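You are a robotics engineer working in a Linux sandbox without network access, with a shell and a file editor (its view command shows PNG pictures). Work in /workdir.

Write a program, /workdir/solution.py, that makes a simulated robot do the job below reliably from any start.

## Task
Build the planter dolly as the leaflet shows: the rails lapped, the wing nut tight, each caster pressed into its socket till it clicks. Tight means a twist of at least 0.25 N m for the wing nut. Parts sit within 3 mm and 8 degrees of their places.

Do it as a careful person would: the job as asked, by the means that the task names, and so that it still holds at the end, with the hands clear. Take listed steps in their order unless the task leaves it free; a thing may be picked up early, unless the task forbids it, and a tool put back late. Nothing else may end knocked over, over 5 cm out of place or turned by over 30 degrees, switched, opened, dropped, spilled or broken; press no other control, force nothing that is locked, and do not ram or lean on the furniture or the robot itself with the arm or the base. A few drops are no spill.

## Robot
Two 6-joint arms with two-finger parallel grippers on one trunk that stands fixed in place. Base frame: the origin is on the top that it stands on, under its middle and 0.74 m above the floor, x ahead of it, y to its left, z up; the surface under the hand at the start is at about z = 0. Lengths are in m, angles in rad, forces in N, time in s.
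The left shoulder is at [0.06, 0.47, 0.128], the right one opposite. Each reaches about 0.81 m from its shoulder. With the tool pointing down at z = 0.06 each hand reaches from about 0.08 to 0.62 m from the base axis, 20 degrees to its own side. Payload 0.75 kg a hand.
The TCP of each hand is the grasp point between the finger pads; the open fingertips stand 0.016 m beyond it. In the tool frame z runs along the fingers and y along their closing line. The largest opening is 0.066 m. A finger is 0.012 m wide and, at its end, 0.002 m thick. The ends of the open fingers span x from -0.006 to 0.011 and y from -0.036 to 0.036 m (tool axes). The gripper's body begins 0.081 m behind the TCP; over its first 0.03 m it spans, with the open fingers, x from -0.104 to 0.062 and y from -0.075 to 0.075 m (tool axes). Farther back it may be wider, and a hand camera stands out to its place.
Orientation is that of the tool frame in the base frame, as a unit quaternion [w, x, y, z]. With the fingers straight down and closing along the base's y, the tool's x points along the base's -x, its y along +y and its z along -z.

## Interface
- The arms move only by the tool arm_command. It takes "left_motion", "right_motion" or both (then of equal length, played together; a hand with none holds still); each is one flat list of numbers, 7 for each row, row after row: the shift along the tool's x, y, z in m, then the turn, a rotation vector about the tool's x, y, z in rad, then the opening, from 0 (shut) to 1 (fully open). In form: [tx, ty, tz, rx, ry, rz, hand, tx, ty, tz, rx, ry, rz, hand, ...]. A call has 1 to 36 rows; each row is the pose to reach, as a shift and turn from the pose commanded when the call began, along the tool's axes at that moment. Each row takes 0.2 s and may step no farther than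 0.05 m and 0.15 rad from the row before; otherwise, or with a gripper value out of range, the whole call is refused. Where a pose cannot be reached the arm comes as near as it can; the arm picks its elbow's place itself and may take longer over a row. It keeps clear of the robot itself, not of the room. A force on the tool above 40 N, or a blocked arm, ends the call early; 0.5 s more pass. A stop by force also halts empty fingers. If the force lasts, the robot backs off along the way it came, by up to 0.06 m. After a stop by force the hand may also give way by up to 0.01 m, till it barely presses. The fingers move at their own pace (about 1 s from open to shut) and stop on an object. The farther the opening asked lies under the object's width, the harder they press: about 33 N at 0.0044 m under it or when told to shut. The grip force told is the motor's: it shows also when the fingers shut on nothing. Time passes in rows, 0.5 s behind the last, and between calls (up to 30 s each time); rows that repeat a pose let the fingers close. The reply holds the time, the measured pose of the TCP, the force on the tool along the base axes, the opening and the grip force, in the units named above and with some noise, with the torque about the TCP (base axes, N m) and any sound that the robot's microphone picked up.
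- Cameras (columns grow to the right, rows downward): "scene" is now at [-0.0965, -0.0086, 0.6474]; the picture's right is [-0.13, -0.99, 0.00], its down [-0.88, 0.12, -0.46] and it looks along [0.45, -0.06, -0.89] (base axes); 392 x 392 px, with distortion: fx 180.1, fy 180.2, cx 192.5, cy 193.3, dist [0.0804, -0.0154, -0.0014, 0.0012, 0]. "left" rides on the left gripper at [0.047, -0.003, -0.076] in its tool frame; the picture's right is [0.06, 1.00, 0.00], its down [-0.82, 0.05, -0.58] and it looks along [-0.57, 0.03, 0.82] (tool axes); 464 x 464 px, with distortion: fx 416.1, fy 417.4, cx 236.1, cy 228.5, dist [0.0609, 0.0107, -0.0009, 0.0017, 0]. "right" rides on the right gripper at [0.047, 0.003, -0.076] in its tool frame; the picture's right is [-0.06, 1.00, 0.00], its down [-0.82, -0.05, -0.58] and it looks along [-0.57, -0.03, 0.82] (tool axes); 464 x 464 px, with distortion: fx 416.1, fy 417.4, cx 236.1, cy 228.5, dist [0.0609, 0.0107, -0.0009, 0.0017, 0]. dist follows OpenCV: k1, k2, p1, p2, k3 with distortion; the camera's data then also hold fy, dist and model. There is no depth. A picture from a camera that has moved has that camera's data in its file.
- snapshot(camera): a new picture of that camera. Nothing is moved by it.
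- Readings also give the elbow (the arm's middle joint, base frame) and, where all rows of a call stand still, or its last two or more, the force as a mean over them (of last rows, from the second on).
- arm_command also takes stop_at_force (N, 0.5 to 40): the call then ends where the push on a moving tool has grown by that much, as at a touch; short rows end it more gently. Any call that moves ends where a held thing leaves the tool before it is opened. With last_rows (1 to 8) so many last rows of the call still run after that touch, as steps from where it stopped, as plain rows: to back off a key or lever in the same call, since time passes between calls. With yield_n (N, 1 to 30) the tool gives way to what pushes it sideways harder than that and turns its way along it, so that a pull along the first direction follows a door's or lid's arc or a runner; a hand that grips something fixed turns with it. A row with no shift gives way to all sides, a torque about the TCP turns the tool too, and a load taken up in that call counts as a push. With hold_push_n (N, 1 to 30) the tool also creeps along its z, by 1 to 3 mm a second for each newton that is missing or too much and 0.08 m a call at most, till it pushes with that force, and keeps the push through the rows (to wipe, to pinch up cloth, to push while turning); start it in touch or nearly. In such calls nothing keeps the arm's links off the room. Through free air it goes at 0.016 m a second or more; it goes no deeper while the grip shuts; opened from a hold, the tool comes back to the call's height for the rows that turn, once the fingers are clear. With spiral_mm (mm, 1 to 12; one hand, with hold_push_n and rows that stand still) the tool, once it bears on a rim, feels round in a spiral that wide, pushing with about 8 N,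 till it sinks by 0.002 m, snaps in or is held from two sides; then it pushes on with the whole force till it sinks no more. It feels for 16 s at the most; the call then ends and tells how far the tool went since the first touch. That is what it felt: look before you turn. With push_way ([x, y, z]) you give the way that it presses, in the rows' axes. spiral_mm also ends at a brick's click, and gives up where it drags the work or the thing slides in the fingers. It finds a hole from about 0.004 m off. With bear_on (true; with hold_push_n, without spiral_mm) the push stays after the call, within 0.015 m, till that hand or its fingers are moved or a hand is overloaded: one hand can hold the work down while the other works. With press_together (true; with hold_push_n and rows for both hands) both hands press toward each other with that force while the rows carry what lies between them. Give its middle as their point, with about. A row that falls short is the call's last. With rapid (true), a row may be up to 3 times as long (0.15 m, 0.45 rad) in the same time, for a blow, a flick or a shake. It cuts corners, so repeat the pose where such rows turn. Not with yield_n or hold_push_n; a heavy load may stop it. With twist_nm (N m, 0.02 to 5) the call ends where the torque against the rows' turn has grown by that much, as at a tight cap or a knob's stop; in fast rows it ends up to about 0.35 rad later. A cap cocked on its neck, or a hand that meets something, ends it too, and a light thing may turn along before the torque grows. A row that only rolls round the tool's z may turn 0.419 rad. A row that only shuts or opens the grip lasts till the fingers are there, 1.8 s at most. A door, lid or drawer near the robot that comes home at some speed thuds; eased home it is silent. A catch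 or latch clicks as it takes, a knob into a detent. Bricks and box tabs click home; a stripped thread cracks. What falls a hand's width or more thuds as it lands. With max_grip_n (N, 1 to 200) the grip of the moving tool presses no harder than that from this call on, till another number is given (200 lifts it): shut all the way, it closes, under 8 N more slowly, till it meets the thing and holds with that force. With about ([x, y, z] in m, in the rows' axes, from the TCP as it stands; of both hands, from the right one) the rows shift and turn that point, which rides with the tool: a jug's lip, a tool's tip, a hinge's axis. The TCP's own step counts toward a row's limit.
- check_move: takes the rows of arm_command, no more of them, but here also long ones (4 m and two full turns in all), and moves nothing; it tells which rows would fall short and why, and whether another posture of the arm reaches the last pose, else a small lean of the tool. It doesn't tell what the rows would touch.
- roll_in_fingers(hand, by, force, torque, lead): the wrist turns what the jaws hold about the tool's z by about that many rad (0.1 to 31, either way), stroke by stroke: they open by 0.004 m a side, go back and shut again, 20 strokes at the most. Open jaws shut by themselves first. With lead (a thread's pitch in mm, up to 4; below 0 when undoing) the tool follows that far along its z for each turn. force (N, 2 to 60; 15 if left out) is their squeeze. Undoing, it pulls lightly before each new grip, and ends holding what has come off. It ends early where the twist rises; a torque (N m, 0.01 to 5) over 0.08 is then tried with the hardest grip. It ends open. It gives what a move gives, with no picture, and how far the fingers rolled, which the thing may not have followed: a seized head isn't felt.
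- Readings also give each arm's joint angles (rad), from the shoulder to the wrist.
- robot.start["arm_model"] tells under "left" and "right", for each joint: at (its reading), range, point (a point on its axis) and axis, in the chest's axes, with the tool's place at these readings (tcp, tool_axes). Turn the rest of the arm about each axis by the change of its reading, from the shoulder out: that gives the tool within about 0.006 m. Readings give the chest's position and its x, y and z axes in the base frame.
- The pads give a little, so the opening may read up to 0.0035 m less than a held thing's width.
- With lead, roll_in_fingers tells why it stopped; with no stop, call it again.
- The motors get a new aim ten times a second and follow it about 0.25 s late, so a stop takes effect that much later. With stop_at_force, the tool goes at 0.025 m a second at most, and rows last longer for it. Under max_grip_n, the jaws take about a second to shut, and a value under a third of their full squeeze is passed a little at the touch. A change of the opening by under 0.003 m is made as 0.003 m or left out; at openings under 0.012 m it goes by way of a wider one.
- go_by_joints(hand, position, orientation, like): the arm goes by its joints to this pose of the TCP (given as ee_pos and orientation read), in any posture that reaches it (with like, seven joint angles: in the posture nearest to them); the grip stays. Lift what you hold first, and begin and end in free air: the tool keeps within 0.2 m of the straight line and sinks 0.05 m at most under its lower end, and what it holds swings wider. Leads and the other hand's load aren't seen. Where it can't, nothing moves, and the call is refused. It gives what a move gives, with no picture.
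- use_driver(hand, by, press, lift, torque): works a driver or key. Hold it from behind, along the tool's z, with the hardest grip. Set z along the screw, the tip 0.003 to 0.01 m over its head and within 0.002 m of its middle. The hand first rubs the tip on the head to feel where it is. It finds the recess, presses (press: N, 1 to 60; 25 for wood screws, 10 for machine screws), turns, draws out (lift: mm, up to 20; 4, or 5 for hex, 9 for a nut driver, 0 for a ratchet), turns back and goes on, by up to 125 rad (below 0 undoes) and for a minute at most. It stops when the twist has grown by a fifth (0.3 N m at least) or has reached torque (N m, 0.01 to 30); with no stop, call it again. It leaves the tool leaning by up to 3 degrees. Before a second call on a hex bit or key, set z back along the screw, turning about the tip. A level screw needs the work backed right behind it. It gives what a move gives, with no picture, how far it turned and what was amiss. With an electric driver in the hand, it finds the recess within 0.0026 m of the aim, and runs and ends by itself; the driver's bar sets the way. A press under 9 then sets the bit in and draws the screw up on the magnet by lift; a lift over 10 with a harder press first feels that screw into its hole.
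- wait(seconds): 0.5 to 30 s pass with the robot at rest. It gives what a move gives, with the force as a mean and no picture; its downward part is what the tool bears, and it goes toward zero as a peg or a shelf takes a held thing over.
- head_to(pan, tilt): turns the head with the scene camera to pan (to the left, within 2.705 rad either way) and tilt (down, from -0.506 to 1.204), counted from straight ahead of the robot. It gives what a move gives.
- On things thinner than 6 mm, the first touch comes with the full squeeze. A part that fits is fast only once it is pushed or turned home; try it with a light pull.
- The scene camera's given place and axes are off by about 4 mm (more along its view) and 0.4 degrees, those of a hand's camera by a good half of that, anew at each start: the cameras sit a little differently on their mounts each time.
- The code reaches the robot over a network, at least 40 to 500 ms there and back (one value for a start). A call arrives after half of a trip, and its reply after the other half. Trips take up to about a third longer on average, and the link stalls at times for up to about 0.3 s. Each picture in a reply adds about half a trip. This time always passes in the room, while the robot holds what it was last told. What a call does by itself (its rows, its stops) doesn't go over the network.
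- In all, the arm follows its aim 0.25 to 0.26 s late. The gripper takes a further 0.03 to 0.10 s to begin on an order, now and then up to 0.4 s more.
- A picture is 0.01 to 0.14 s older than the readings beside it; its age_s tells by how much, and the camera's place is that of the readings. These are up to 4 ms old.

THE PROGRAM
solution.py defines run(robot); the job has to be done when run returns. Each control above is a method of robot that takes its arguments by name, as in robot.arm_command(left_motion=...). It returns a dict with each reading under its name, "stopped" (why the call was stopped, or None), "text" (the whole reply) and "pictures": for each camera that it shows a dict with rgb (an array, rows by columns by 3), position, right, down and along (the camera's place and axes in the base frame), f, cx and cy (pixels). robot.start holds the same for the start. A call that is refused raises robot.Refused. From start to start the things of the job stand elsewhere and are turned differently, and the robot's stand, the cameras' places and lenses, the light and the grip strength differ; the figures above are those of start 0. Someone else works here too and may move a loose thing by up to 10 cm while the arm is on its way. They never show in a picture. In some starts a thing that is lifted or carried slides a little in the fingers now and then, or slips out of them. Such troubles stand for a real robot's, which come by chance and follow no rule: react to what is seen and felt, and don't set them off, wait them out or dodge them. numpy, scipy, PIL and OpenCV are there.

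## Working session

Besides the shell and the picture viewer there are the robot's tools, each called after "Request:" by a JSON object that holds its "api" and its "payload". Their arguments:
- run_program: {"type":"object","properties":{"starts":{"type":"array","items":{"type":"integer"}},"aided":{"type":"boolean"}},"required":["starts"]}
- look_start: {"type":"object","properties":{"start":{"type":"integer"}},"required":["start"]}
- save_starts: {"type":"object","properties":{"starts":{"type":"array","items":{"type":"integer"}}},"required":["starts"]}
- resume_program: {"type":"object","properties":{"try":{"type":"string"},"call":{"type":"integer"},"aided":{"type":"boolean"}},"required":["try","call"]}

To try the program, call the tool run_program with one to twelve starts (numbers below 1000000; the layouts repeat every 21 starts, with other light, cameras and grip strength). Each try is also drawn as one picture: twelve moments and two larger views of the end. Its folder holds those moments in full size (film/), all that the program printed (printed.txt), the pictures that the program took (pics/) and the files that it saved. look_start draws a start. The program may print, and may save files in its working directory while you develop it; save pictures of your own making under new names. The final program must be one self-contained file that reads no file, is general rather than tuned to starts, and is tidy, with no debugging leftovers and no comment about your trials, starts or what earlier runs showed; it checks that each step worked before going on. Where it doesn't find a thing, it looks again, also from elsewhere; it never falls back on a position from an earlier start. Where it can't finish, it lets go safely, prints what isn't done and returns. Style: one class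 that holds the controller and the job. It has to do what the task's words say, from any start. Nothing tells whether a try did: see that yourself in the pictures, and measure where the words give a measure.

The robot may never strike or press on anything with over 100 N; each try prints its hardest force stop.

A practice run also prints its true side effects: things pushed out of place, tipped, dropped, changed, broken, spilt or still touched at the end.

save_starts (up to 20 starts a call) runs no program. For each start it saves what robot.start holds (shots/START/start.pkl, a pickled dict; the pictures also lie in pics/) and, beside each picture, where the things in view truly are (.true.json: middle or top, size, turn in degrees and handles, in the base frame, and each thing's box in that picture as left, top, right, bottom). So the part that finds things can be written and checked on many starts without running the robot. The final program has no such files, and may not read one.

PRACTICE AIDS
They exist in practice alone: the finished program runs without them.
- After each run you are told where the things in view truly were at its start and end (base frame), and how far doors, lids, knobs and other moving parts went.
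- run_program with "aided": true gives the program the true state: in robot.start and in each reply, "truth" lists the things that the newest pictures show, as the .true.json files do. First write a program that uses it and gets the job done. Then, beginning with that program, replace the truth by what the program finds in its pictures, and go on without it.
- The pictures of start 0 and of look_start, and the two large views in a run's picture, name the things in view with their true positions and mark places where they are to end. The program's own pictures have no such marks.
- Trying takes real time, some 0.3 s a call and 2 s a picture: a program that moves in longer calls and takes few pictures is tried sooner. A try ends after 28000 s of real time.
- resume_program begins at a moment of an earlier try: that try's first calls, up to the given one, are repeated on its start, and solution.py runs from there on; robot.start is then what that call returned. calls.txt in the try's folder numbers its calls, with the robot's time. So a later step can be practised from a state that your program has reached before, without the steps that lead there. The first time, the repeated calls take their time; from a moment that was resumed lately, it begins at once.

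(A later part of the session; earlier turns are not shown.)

View /workdir/runs/059_start54/film.png

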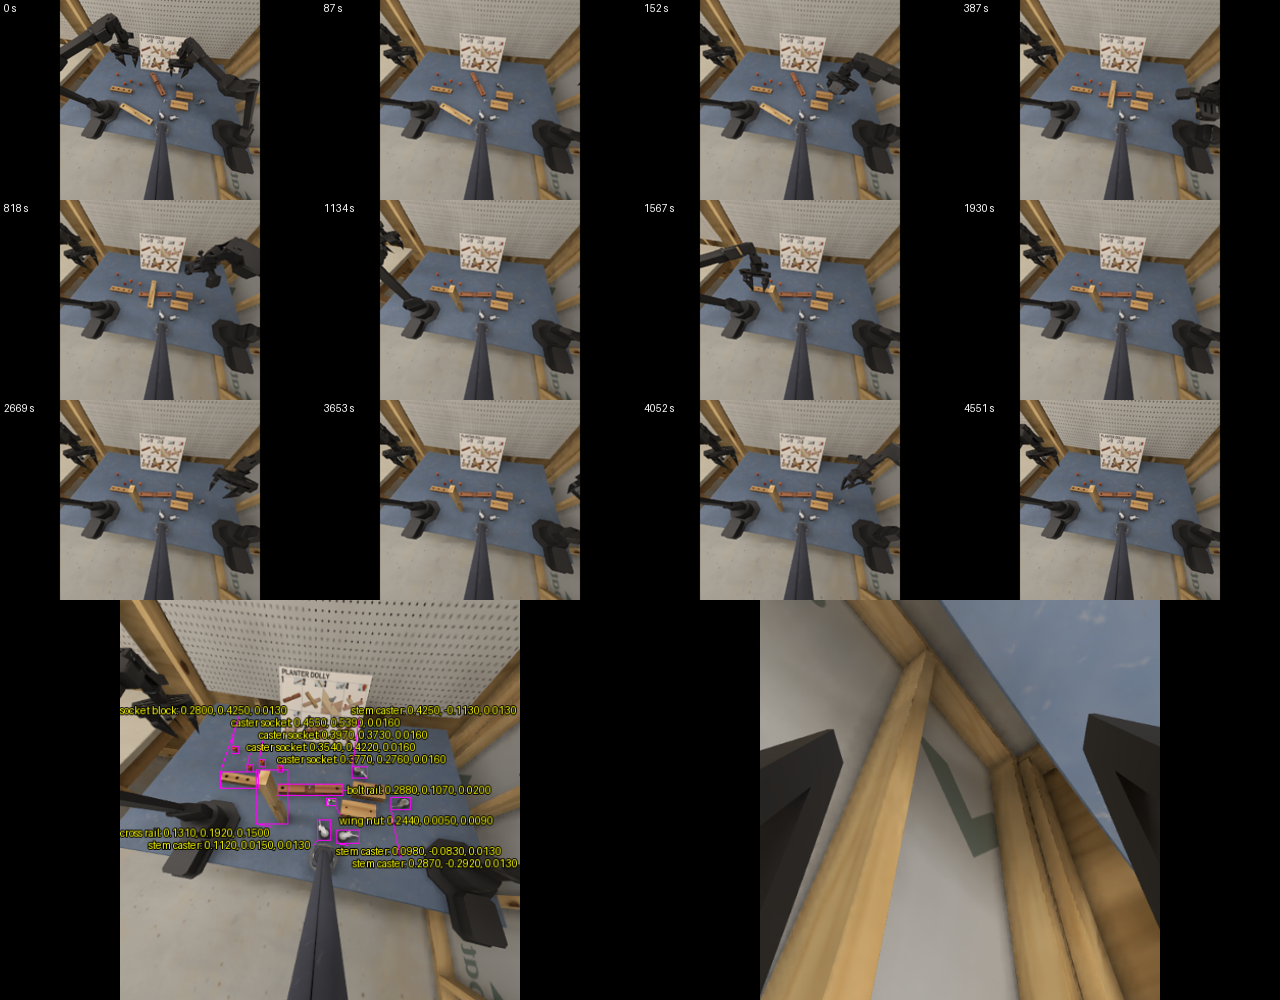

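View /workdir/runs/059_start52/film.png

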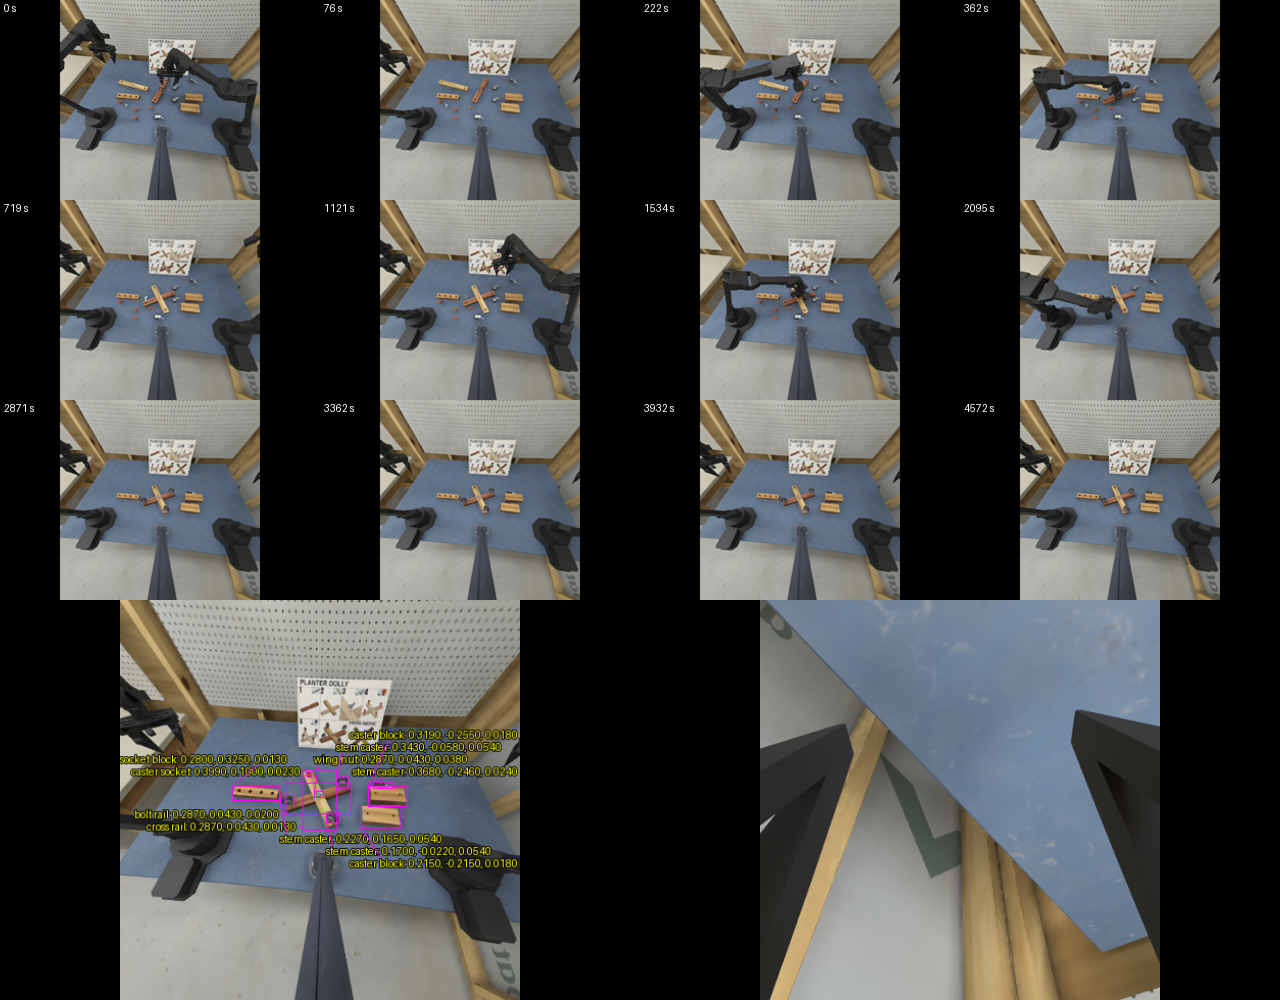

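```bash
cd /workdir; ls; wc -l src/*.py; ls runs | tail -20; df -h . | tail -1
```

```text
dev
mont.py
pics
runs
shots
solution.py
src
start0
tmp
   159 src/10_geometry.py
   157 src/20_shapes.py
    98 src/22_kinds.py
   190 src/30_vision.py
    87 src/32_specks.py
   193 src/34_search.py
    20 src/40_helpers.py
   121 src/42_grasps.py
   206 src/50_motion.py
   227 src/60_look.py
   165 src/70_plan.py
   213 src/80_hands.py
    73 src/85_nut.py
   173 src/90_job.py
  2082 total
057_start38
057_start39
057_start40
057_start42
057_start43
057_start44
057_start45
057_start46
057_start47
058_start40
059_start48
059_start49
059_start50
059_start51
059_start52
059_start53
059_start54
059_start55
059_start56
059_start57
/dev/vda        252G   11G   71G  13% /
```

```bash
cd /workdir; cat src/10_geometry.py src/20_shapes.py src/22_kinds.py
```

```text
"""Builds the planter dolly: laps the rails, tightens the wing nut, sets the sockets, presses in the casters.

The hand cameras survey the table. Specks of the table top that show in several pictures calibrate both
arms, and shape models fitted to the pictures' edges give the parts' poses. Every grasp is planned against
a height map of what was seen, and every step is checked by sight and feel before the next one begins.
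"""
import itertools
import math
import re
from collections import Counter
from contextlib import suppress
from types import SimpleNamespace as Record

import cv2
import numpy as np
from scipy.ndimage import maximum_filter
from scipy.spatial import ConvexHull
from scipy.spatial.transform import Rotation

MM = 0.001
DEG = math.pi / 180
UP = np.array([0.0, 0.0, 1.0])


# ---------------------------------------------------------------- rigid motions

def rx(angle):
    c, s = math.cos(angle), math.sin(angle)
    return np.array([[1, 0, 0], [0, c, -s], [0, s, c]])


def ry(angle):
    c, s = math.cos(angle), math.sin(angle)
    return np.array([[c, 0, s], [0, 1, 0], [-s, 0, c]])


def rz(angle):
    c, s = math.cos(angle), math.sin(angle)
    return np.array([[c, -s, 0], [s, c, 0], [0, 0, 1]])


def frame(turn=np.eye(3), place=(0, 0, 0)):
    pose = np.eye(4)
    pose[:3, :3], pose[:3, 3] = turn, place
    return pose


def inverse(pose):
    return frame(pose[:3, :3].T, -pose[:3, :3].T @ pose[:3, 3])


def shifted(pose, by):
    return frame(pose[:3, :3], pose[:3, 3] + by)


def apply(pose, points):
    return np.asarray(points) @ pose[:3, :3].T + pose[:3, 3]


def from_twist(twist):
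    return frame(cv2.Rodrigues(np.array(twist[3:], float))[0], twist[:3])


def to_twist(pose):
    return np.r_[pose[:3, 3], Rotation.from_matrix(pose[:3, :3]).as_rotvec()]


def unit(vectors):
    return vectors / np.maximum(np.linalg.norm(vectors, axis=-1, keepdims=True), 1e-12)


def wrap(angle, period=2 * math.pi):
    return (angle + period / 2) % period - period / 2


def heading(pose):
    return math.atan2(pose[1, 0], pose[0, 0])


def apart(a, b):
    """Distance and angle between two poses."""
    cosine = (np.trace(a[:3, :3].T @ b[:3, :3]) - 1) / 2
    return np.linalg.norm(a[:3, 3] - b[:3, 3]), math.acos(np.clip(cosine, -1, 1))


# ---------------------------------------------------------------- the arms

HANDS = ('left', 'right')
SIDE = {'left': 1, 'right': -1}
SHOULDER = {hand: np.array([0.06, 0.47 * SIDE[hand], 0.128]) for hand in HANDS}
READING_SIGN = {'left': np.array([-1, 1, 1, -1, 1, -1]), 'right': np.ones(6)}
UPPER_ARM, FOREARM, WRIST_TO_TCP = np.array([0.05955, 0, 0.3]), 0.3, 0.1997
JOINT_LOW = np.array([-2.6, -1.6, 0.5, -2.0, 0.3, -2.95])
JOINT_HIGH = np.array([2.6, 1.17, 2.85, 2.0, 2.12, 2.95])
JOINT_PLAY = np.array([2.8, 17, 4.2, 2.2, 2.4, 2.2]) / 1000
JOINT_STIFFNESS = np.array([200, 200, 200, 60, 60, 60])
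TOOL_DOWN = np.diag([-1.0, 1.0, -1.0])


def arm_chain(hand, q):
    """The tool's pose, and a point on and the direction of each joint's axis."""
    base = rz(q[0])
    upper = base @ ry(q[1])
    fore = upper @ ry(q[2])
    rolled = fore @ rz(q[3])
    tool = rolled @ ry(q[4]) @ rz(q[5])
    elbow = SHOULDER[hand] + upper @ UPPER_ARM
    wrist = elbow + fore[:, 2] * FOREARM
    points = np.array([SHOULDER[hand], SHOULDER[hand], elbow, wrist, wrist, wrist])
    axes = np.array([UP, base[:, 1], base[:, 1], fore[:, 2], rolled[:, 1], tool[:, 2]])
    return frame(tool, wrist + tool[:, 2] * WRIST_TO_TCP), points, axes


def forward(hand, q):
    return arm_chain(hand, q)[0]


def backward(hand, pose):
    """The elbow-up joint angles that give this tool pose; None if it is out of reach."""
    x, y, z = pose[:3, 3] - pose[:3, 2] * WRIST_TO_TCP - SHOULDER[hand]
    out, upper, kink = math.hypot(x, y), math.hypot(*UPPER_ARM), math.atan2(UPPER_ARM[0], UPPER_ARM[2])
    cosine = (out * out + z * z - upper * upper - FOREARM ** 2) / (2 * upper * FOREARM)
    if abs(cosine) >= 1:
        return None
    bend = math.acos(cosine)
    pan = math.atan2(y, x)
    lift = math.atan2(out, z) - math.atan2(FOREARM * math.sin(bend), upper + FOREARM * cosine) - kink
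    wrist = (rz(pan) @ ry(lift + bend + kink)).T @ pose[:3, :3]
    return np.array([pan, lift, bend + kink, math.atan2(wrist[1, 2], wrist[0, 2]),
                     math.acos(np.clip(wrist[2, 2], -1, 1)), math.atan2(wrist[2, 1], -wrist[2, 0])])


def nearby_joints(hand, q, pose):
    """The joint angles that give a pose very near to that of q."""
    tool, points, axes = arm_chain(hand, q)
    slope = np.c_[np.cross(axes, tool[:3, 3] - points), axes].T
    miss = np.r_[pose[:3, 3] - tool[:3, 3], to_twist(pose @ inverse(tool))[3:]]
    return q + np.linalg.lstsq(slope, miss, rcond=1e-3)[0]


def sag(hand, q):
    """How far each soft joint's command has to lie beyond its angle to carry the arm's weight."""
    tool, points, axes = arm_chain(hand, q)
    tool_lever = np.cross(axes, tool[:3, 3] - points)[:, 2]
    wrist_lever = np.cross(axes, points[4] - points)[:, 2]
    return tool_lever * [0, 0.02, 0.012, 0.037, 0.015, 0] + wrist_lever * [0, 0.018, 0.008, 0, 0, 0]


def bearing(hand, q, force):
    """How far the joints' commands have to lead for a blocked tool to press straight down with this force."""
    tool, points, axes = arm_chain(hand, q)
    lever = np.cross(axes, tool[:3, 3] - points)[:, 2]
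    return -force * lever / JOINT_STIFFNESS - JOINT_PLAY * np.tanh(lever / 0.05)


def opening_for(width):
    return float(np.interp(width / MM, [0, 10, 20, 32.8, 50, 66], [0, 0.15, 0.3, 0.5, 0.75, 1]))


# ---------------------------------------------------------------- shapes (drawn in mm, kept in m)

AXLE = 12, 0, 35


def solid(corners):
    corners = np.asarray(corners, float) * MM
    middle = (corners.max(0) + corners.min(0)) / 2
    hull = ConvexHull(corners)
    return Record(corners=corners[hull.vertices], faces=corners[hull.simplices], middle=middle,
                  planes=np.unique(np.round(hull.equations, 6), axis=0),
                  radius=np.linalg.norm(corners - middle, axis=1).max())


def skin(solids, spacing):
    """Points spread over the faces of convex solids."""
    points = []
    for face in np.concatenate([s.faces for s in solids]):
        n = math.ceil(np.linalg.norm(face - np.roll(face, 1, 0), axis=1).max() / spacing)
        shares = [(i, j, n - i - j) for i in range(n + 1) for j in range(n + 1 - i)]
        points.append(np.array(shares) @ face / n)
    points = np.concatenate([s.corners for s in solids] + points)
    return points[np.unique(np.round(points / spacing * 1.5), axis=0, return_index=True)[1]]


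def lathe(profile, at=(0, 0, 0), axes=(0, 1, 2), sides=32, creases=True, cuts=()):
    """A turned piece. profile: (radius, height) up its outside; cuts: where a new convex part begins."""
    def point(radius, height, angle):
        return np.array([radius * math.cos(angle), radius * math.sin(angle), height])[list(axes)]

    step = 2 * math.pi / sides
    slopes = np.diff(np.array(profile, float), axis=0)
    normals = unit(np.c_[slopes[:, 1], -slopes[:, 0]])
    edges = []
    for angle, (k, corner) in itertools.product(np.arange(sides) * step, enumerate(profile[:-1])):
        start = point(*corner, angle) + at
        if k > 0 and corner[0] > 0:
            edges.append((start, point(*corner, angle + step) + at, point(*normals[k - 1], angle + step / 2),
                          point(*normals[k], angle + step / 2), creases and normals[k - 1] @ normals[k] < 0.9))
        if normals[k][0] > 0.1:
            edges.append((start, point(*profile[k + 1], angle) + at, point(*normals[k], angle - step / 2),
                          point(*normals[k], angle + step / 2), False))
    return edges, [[point(*corner, n * step) + at for corner in profile[i:j] for n in range(sides)]
                   for i, j in itertools.pairwise([0, *cuts, len(profile)])]


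def prism(outline, y0, y1, convex_parts=None):
    """An outline of (x, z) corners, anticlockwise, pulled from y0 to y1."""
    sides = np.roll(outline, -1, 0) - np.array(outline, float)
    normals = unit(np.c_[sides[:, 1], np.zeros(len(sides)), -sides[:, 0]])
    edges = []
    for k, ((x, z), (dx, dz)) in enumerate(zip(outline, sides)):
        edges += [((x, y0, z), (x + dx, y0, z + dz), normals[k], (0, -1, 0), True),
                  ((x, y1, z), (x + dx, y1, z + dz), normals[k], (0, 1, 0), True),
                  ((x, y0, z), (x, y1, z), normals[k - 1], normals[k], normals[k - 1] @ normals[k] < 0.5)]
    return edges, [[(x, y, z) for x, z in part for y in (y0, y1)] for part in convex_parts or [outline]]


def rim(centre, radius, normal=(0, 0, 1)):
    """A circle drawn on a face: the mouth of a hole or the edge of a hub."""
    across = np.array([1.0, 0, 0]), np.cross(normal, [1.0, 0, 0])
    points = [centre + radius * (math.cos(a) * across[0] + math.sin(a) * across[1])
              for a in np.linspace(0, 2 * math.pi, 25)]
    return [(a, b, normal, normal, True) for a, b in itertools.pairwise(points)], []


def box(x0, x1, z0, z1):
    return [(x0, z0), (x1, z0), (x1, z1), (x0, z1)]


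def shape(*pieces, relief=0):
    """relief: how deep inside the convex solids an edge may lie and still be seen."""
    edges = [edge for piece in pieces for edge in piece[0]]
    start, end, left, right, crease = (np.array(column, float) for column in zip(*edges))
    solids = [solid(corners) for piece in pieces for corners in piece[1]]
    corners = np.concatenate([s.corners for s in solids])
    middle = (corners.max(0) + corners.min(0)) / 2
    return Record(start=start * MM, end=end * MM, left=left, right=right, crease=crease, solids=solids,
                  corners=corners, middle=middle, radius=np.linalg.norm(corners - middle, axis=1).max(),
                  skin=skin(solids, 7 * MM), relief=relief * MM)


def rail(with_bolt):
    notch = [(-150, 0), (150, 0), (150, 26), (23.1, 26), (23.1, 13), (-23.1, 13), (-23.1, 26), (-150, 26)]
    ends = [box(-150, -23.1, 0, 26), box(23.1, 150, 0, 26)]
    holes = [rim((x, 0, 26), 7.9) for x in (-125, 125)]
    if with_bolt:
        bolt = lathe([(4, 13), (4, 38.5), (3.1, 40.2), (0, 40.2)], sides=20, creases=False)
        return prism(notch, -22.5, 22.5, ends + [box(-150, 150, 0, 13)]), bolt, *holes
    flipped = [(x, 26 - z) for x, z in notch[::-1]]
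    holes += [rim((0, 0, 26), 4.65), rim((0, 0, 13), 4.65, (0, 0, -1))]
    return prism(flipped, -22.5, 22.5, ends + [box(-150, 150, 13, 26)]), *holes


def crosswise(piece):
    edges, solids = piece
    turn = rz(90 * DEG).T
    return [(*(np.array(edge[:4]) @ turn), edge[4]) for edge in edges], [np.array(corners) @ turn for corners in solids]


def socket_shape():
    return shape(lathe([(0, 0), (6.5, 0), (7.5, 0.9), (7.5, 18.8), (12, 18.8), (12, 29.6), (11.1, 31), (5.95, 31),
                        (4.35, 29.2), (4.35, 28)], cuts=(4,)), relief=2.6)


def nut_shape():
    wing = [(7, 3), (14, 5.85), (19.95, 14.4), (20.6, 16.7), (18.55, 21.5), (16.3, 22.9), (11.2, 21.6), (6.75, 13.2)]
    return shape(lathe([(0, 0), (9.05, 0), (9.05, 12.2), (8.55, 12.7), (0, 12.7)]), prism(wing, -1.9, 1.9),
                 prism([(-x, z) for x, z in wing[::-1]], -1.9, 1.9),
                 rim((0, 0, 12.7), 4.3), rim((0, 0, 0), 4.8, (0, 0, -1)))


def caster_shape():
    """The origin is under the collar, the stem points down, and the wheel's axle runs along y."""
    stem = [(0, -25.2), (3.9, -25.2), (3.9, 0), (9, 0), (9, 4), (13.4, 4), (13.4, 9), (0, 9)]
    fork = [(-11.8, 9.2), (13, 9.2), (19.2, 34), (18.3, 37.3), (16.2, 39.2), (13.6, 41), (11, 40.9), (6.7, 38.3)]
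    tyre = [(0, -9.5), (18.9, -9.5), (22.85, -6), (22.85, 6), (18.9, 9.5), (0, 9.5)]
    axle = [(0, -14.4), (3.3, -14.4), (3.3, 14.4), (0, 14.4)]
    return shape(lathe(stem, sides=24, cuts=(3, 5)), prism(fork, 11.2, 12.75), prism(fork, -12.75, -11.2),
                 lathe(tyre, AXLE, (1, 2, 0)), lathe(axle, AXLE, (1, 2, 0), sides=16),
                 *[rim(np.add(AXLE, (0, 10.1 * side, 0)), 15.1, (0, side, 0)) for side in (-1, 1)])


def block_shape(length, width, height, holes, radius):
    return shape(prism(box(-length / 2, length / 2, 0, height), -width / 2, width / 2),
                 *[rim((x, 0, height), radius) for x in holes])


def post_shape(foot_radius, foot_height, radius, height):
    profile = [(0, 0), (foot_radius, 0), (foot_radius, foot_height), (radius, foot_height), (radius, height)]
    return shape(lathe([*profile, (0, height)], sides=12, cuts=(3,)))


def finger_solid(side, width):
    """One finger in the tool frame, with the jaws this far apart."""
    sections = [(16, -0.5, 10, 0, 2), (-36, -24, 27, 4, 25), (-48, -25, 26, 5, 28), (-70, -19, 21, 6, 28)]
    return solid([(x, side * (y + width / MM / 2), z) for z, x0, x1, y0, y1 in sections
                  for x in (x0, x1) for y in (y0, y1)])


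def fingertip_outline():
    """The edges of the fully open fingertips that the hand's camera sees against the table."""
    lines = [((7, 32.9, 16.4), (0.2, 32.9, 16.4)), ((-2.4, 33.2, 13.3), (-7.6, 34.7, -0.9)),
             ((9, 36.3, 13.9), (11.3, 41.2, 2.5))]
    start, end = np.concatenate([np.array(lines) * [1, side, 1] * MM for side in (-1, 1)]).transpose(1, 0, 2)
    facing_camera = np.tile(-UP, (len(start), 1))
    return Record(start=start, end=end, left=facing_camera, right=facing_camera, crease=1, solids=[], relief=0)


def gripper_body():
    """Slide, camera, motor, bracket and wrist in the tool frame, each with some room to spare."""
    bracket = [(-108, -86), (-127, -119), (-78, -146), (-50, -110)]
    parts = [(box(-26, 26, -103, -66), 82), (box(36, 70, -98, -66), 16), (box(-48, 18, -141, -91), 36),
             (bracket, 32), (box(-46, 46, -240, -129), 46)]
    return [solid([(x, y, z) for x, z in outline for y in (-half, half)]) for outline, half in parts]


# ---------------------------------------------------------------- the things on the table

def resting(model, turn, floor=0.0):
    """The pose in which a shape, so turned, rests on this floor with its middle over the origin."""
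    return frame(turn, np.r_[-turn[:2] @ model.middle, floor - (model.corners @ turn[2]).min()])


def kind(name, model, colour=None, count=0, rests=((0, 0, 180),), hue=0):
    """rests: its ways to lie on a level top, in degrees: tipped about x, then about y, and the turn after which
    it looks the same again."""
    rests = [Record(pose=resting(model, ry(pitch * DEG) @ rx(roll * DEG)), period=period * DEG)
             for roll, pitch, period in rests]
    return Record(name=name, shape=model, colour=colour, count=count, rests=rests, hue=hue)


TABLE, GREY, WOOD, ORANGE = range(4)
RAIL_TOP, HOLE_SPAN, BOLT_TOP = 26 * MM, 125 * MM, 40 * MM
SOCKET_NECK, SOCKET_HEIGHT = 19 * MM, 31 * MM

BOLT_RAIL = kind('bolt rail', shape(*rail(with_bolt=True)), WOOD, 1, hue=1)
CROSS_RAIL = kind('cross rail', shape(*rail(with_bolt=False)), WOOD, 1, hue=-1)
FRAME = kind('lapped rails', shape(*rail(with_bolt=True), *map(crosswise, rail(with_bolt=False))), WOOD, 1)
SOCKET_BLOCK = kind('socket block', block_shape(199, 44, 26, (-75, -25, 25, 75), 7.75), WOOD, 1)
CASTER_BLOCK = kind('caster block', block_shape(141, 70, 36, (-49, 49), 4.3), WOOD, 2)
SOCKET = kind('socket', socket_shape(), ORANGE, 4, ((0, 0, 0), (90, 0, 360), (180, 0, 0), (76, 0, 360)))
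NUT = kind('wing nut', nut_shape(), GREY, 1, ((90, 0, 360), (0, 0, 180), (124, 0, 360)))
CASTER = kind('caster', caster_shape(), GREY, 4, ((90, 0, 360), (-90, 0, 360), (0, -95, 360), (0, 60, 360)))
LEAFLET = kind('leaflet', shape(prism([(0, 0), (193, 0), (165, 265), (150, 265)], -210, 210)), GREY, 1,
               ((0, 0, 180), (180, 180, 180)))
RAILS, SMALL_PARTS = (BOLT_RAIL, CROSS_RAIL), (SOCKET, CASTER, NUT)
SEARCHES = (LEAFLET,), (*RAILS, CASTER_BLOCK, SOCKET_BLOCK), (SOCKET,), (CASTER,), (NUT,)
MAST = kind('camera mast', post_shape(65, 30, 40, 700))
ARM_BASE = kind('arm base', post_shape(114, 25, 75, 170))
WALL = kind('wall', shape(prism(box(-200, 850, 0, 900), -100, 100)))
UNSEEN = kind('unseen things', shape(prism(box(-200, 850, 0, 100), -900, 900),
                                     prism([(500, 100), (850, 100), (850, 350), (620, 350)], -900, 900)))


def thing(of_kind, pose):
    """built: it is on the dolly and moves with it; clicked: it was heard to snap in; done: it is home and fast."""
    return Record(kind=of_kind, pose=pose, built=False, clicked=False, done=False)


def walls(edges):
    """Where walls may stand beside a table that reaches this far to the right and to the left."""
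    return [thing(WALL, frame(place=(0, y, 0))) for y in (min(edges[0] - 0.26, -0.83), max(edges[1] + 0.26, 0.83))]


def middle_of(item):
    return apply(item.pose, item.kind.shape.middle)


def spacing_of(item, other):
    return np.linalg.norm(middle_of(item) - middle_of(other))


# ---------------------------------------------------------------- height maps

MAP_ORIGIN, MAP_CELL, MAP_SIZE = np.array([-0.2, -0.9]), 2 * MM, (525, 900)


def cell_of(points):
    cells = np.rint((points[..., :2] - MAP_ORIGIN) / MAP_CELL).astype(int)
    return cells[..., 0].clip(0, MAP_SIZE[0] - 1), cells[..., 1].clip(0, MAP_SIZE[1] - 1)


def height_map(things):
    """The height of the highest thing over each cell of the table."""
    heights = np.zeros(MAP_SIZE, np.float32)
    for item in things:
        for part in item.kind.shape.solids:
            corners = apply(item.pose, part.corners)
            (x0, x1), (y0, y1) = cell_of(np.array([corners.min(0), corners.max(0)]))
            places = np.dstack(np.mgrid[x0:x1 + 1, y0:y1 + 1]) * MAP_CELL + MAP_ORIGIN
            normals = part.planes[:, :3] @ item.pose[:3, :3].T
            room = normals @ item.pose[:3, 3] - part.planes[:, 3] + 0.7 * MM * np.hypot(*normals[:, :2].T)
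            level = (room - places @ normals[:, :2].T) / np.where(np.abs(normals[:, 2]) < 1e-6, 1e-6, normals[:, 2])
            roofs = normals[:, 2] > -1e-6
            top, bottom = level[..., roofs].min(2), level[..., ~roofs].max(2)
            patch = heights[x0:x1 + 1, y0:y1 + 1]
            np.maximum(patch, np.where(top > bottom, top, 0), out=patch)
    return heights


def widened(heights, margin):
    return cv2.dilate(heights, disc(round(margin / MAP_CELL)))


def free_room(heights):
    """For each cell, how far away the nearest thing is."""
    return cv2.distanceTransform(np.uint8(heights == 0), cv2.DIST_L2, 5) * MAP_CELL


def headroom(heights, points):
    """How far the lowest of these points stays over what is under it."""
    return (points[..., 2] - heights[cell_of(points)]).min(-1)
```

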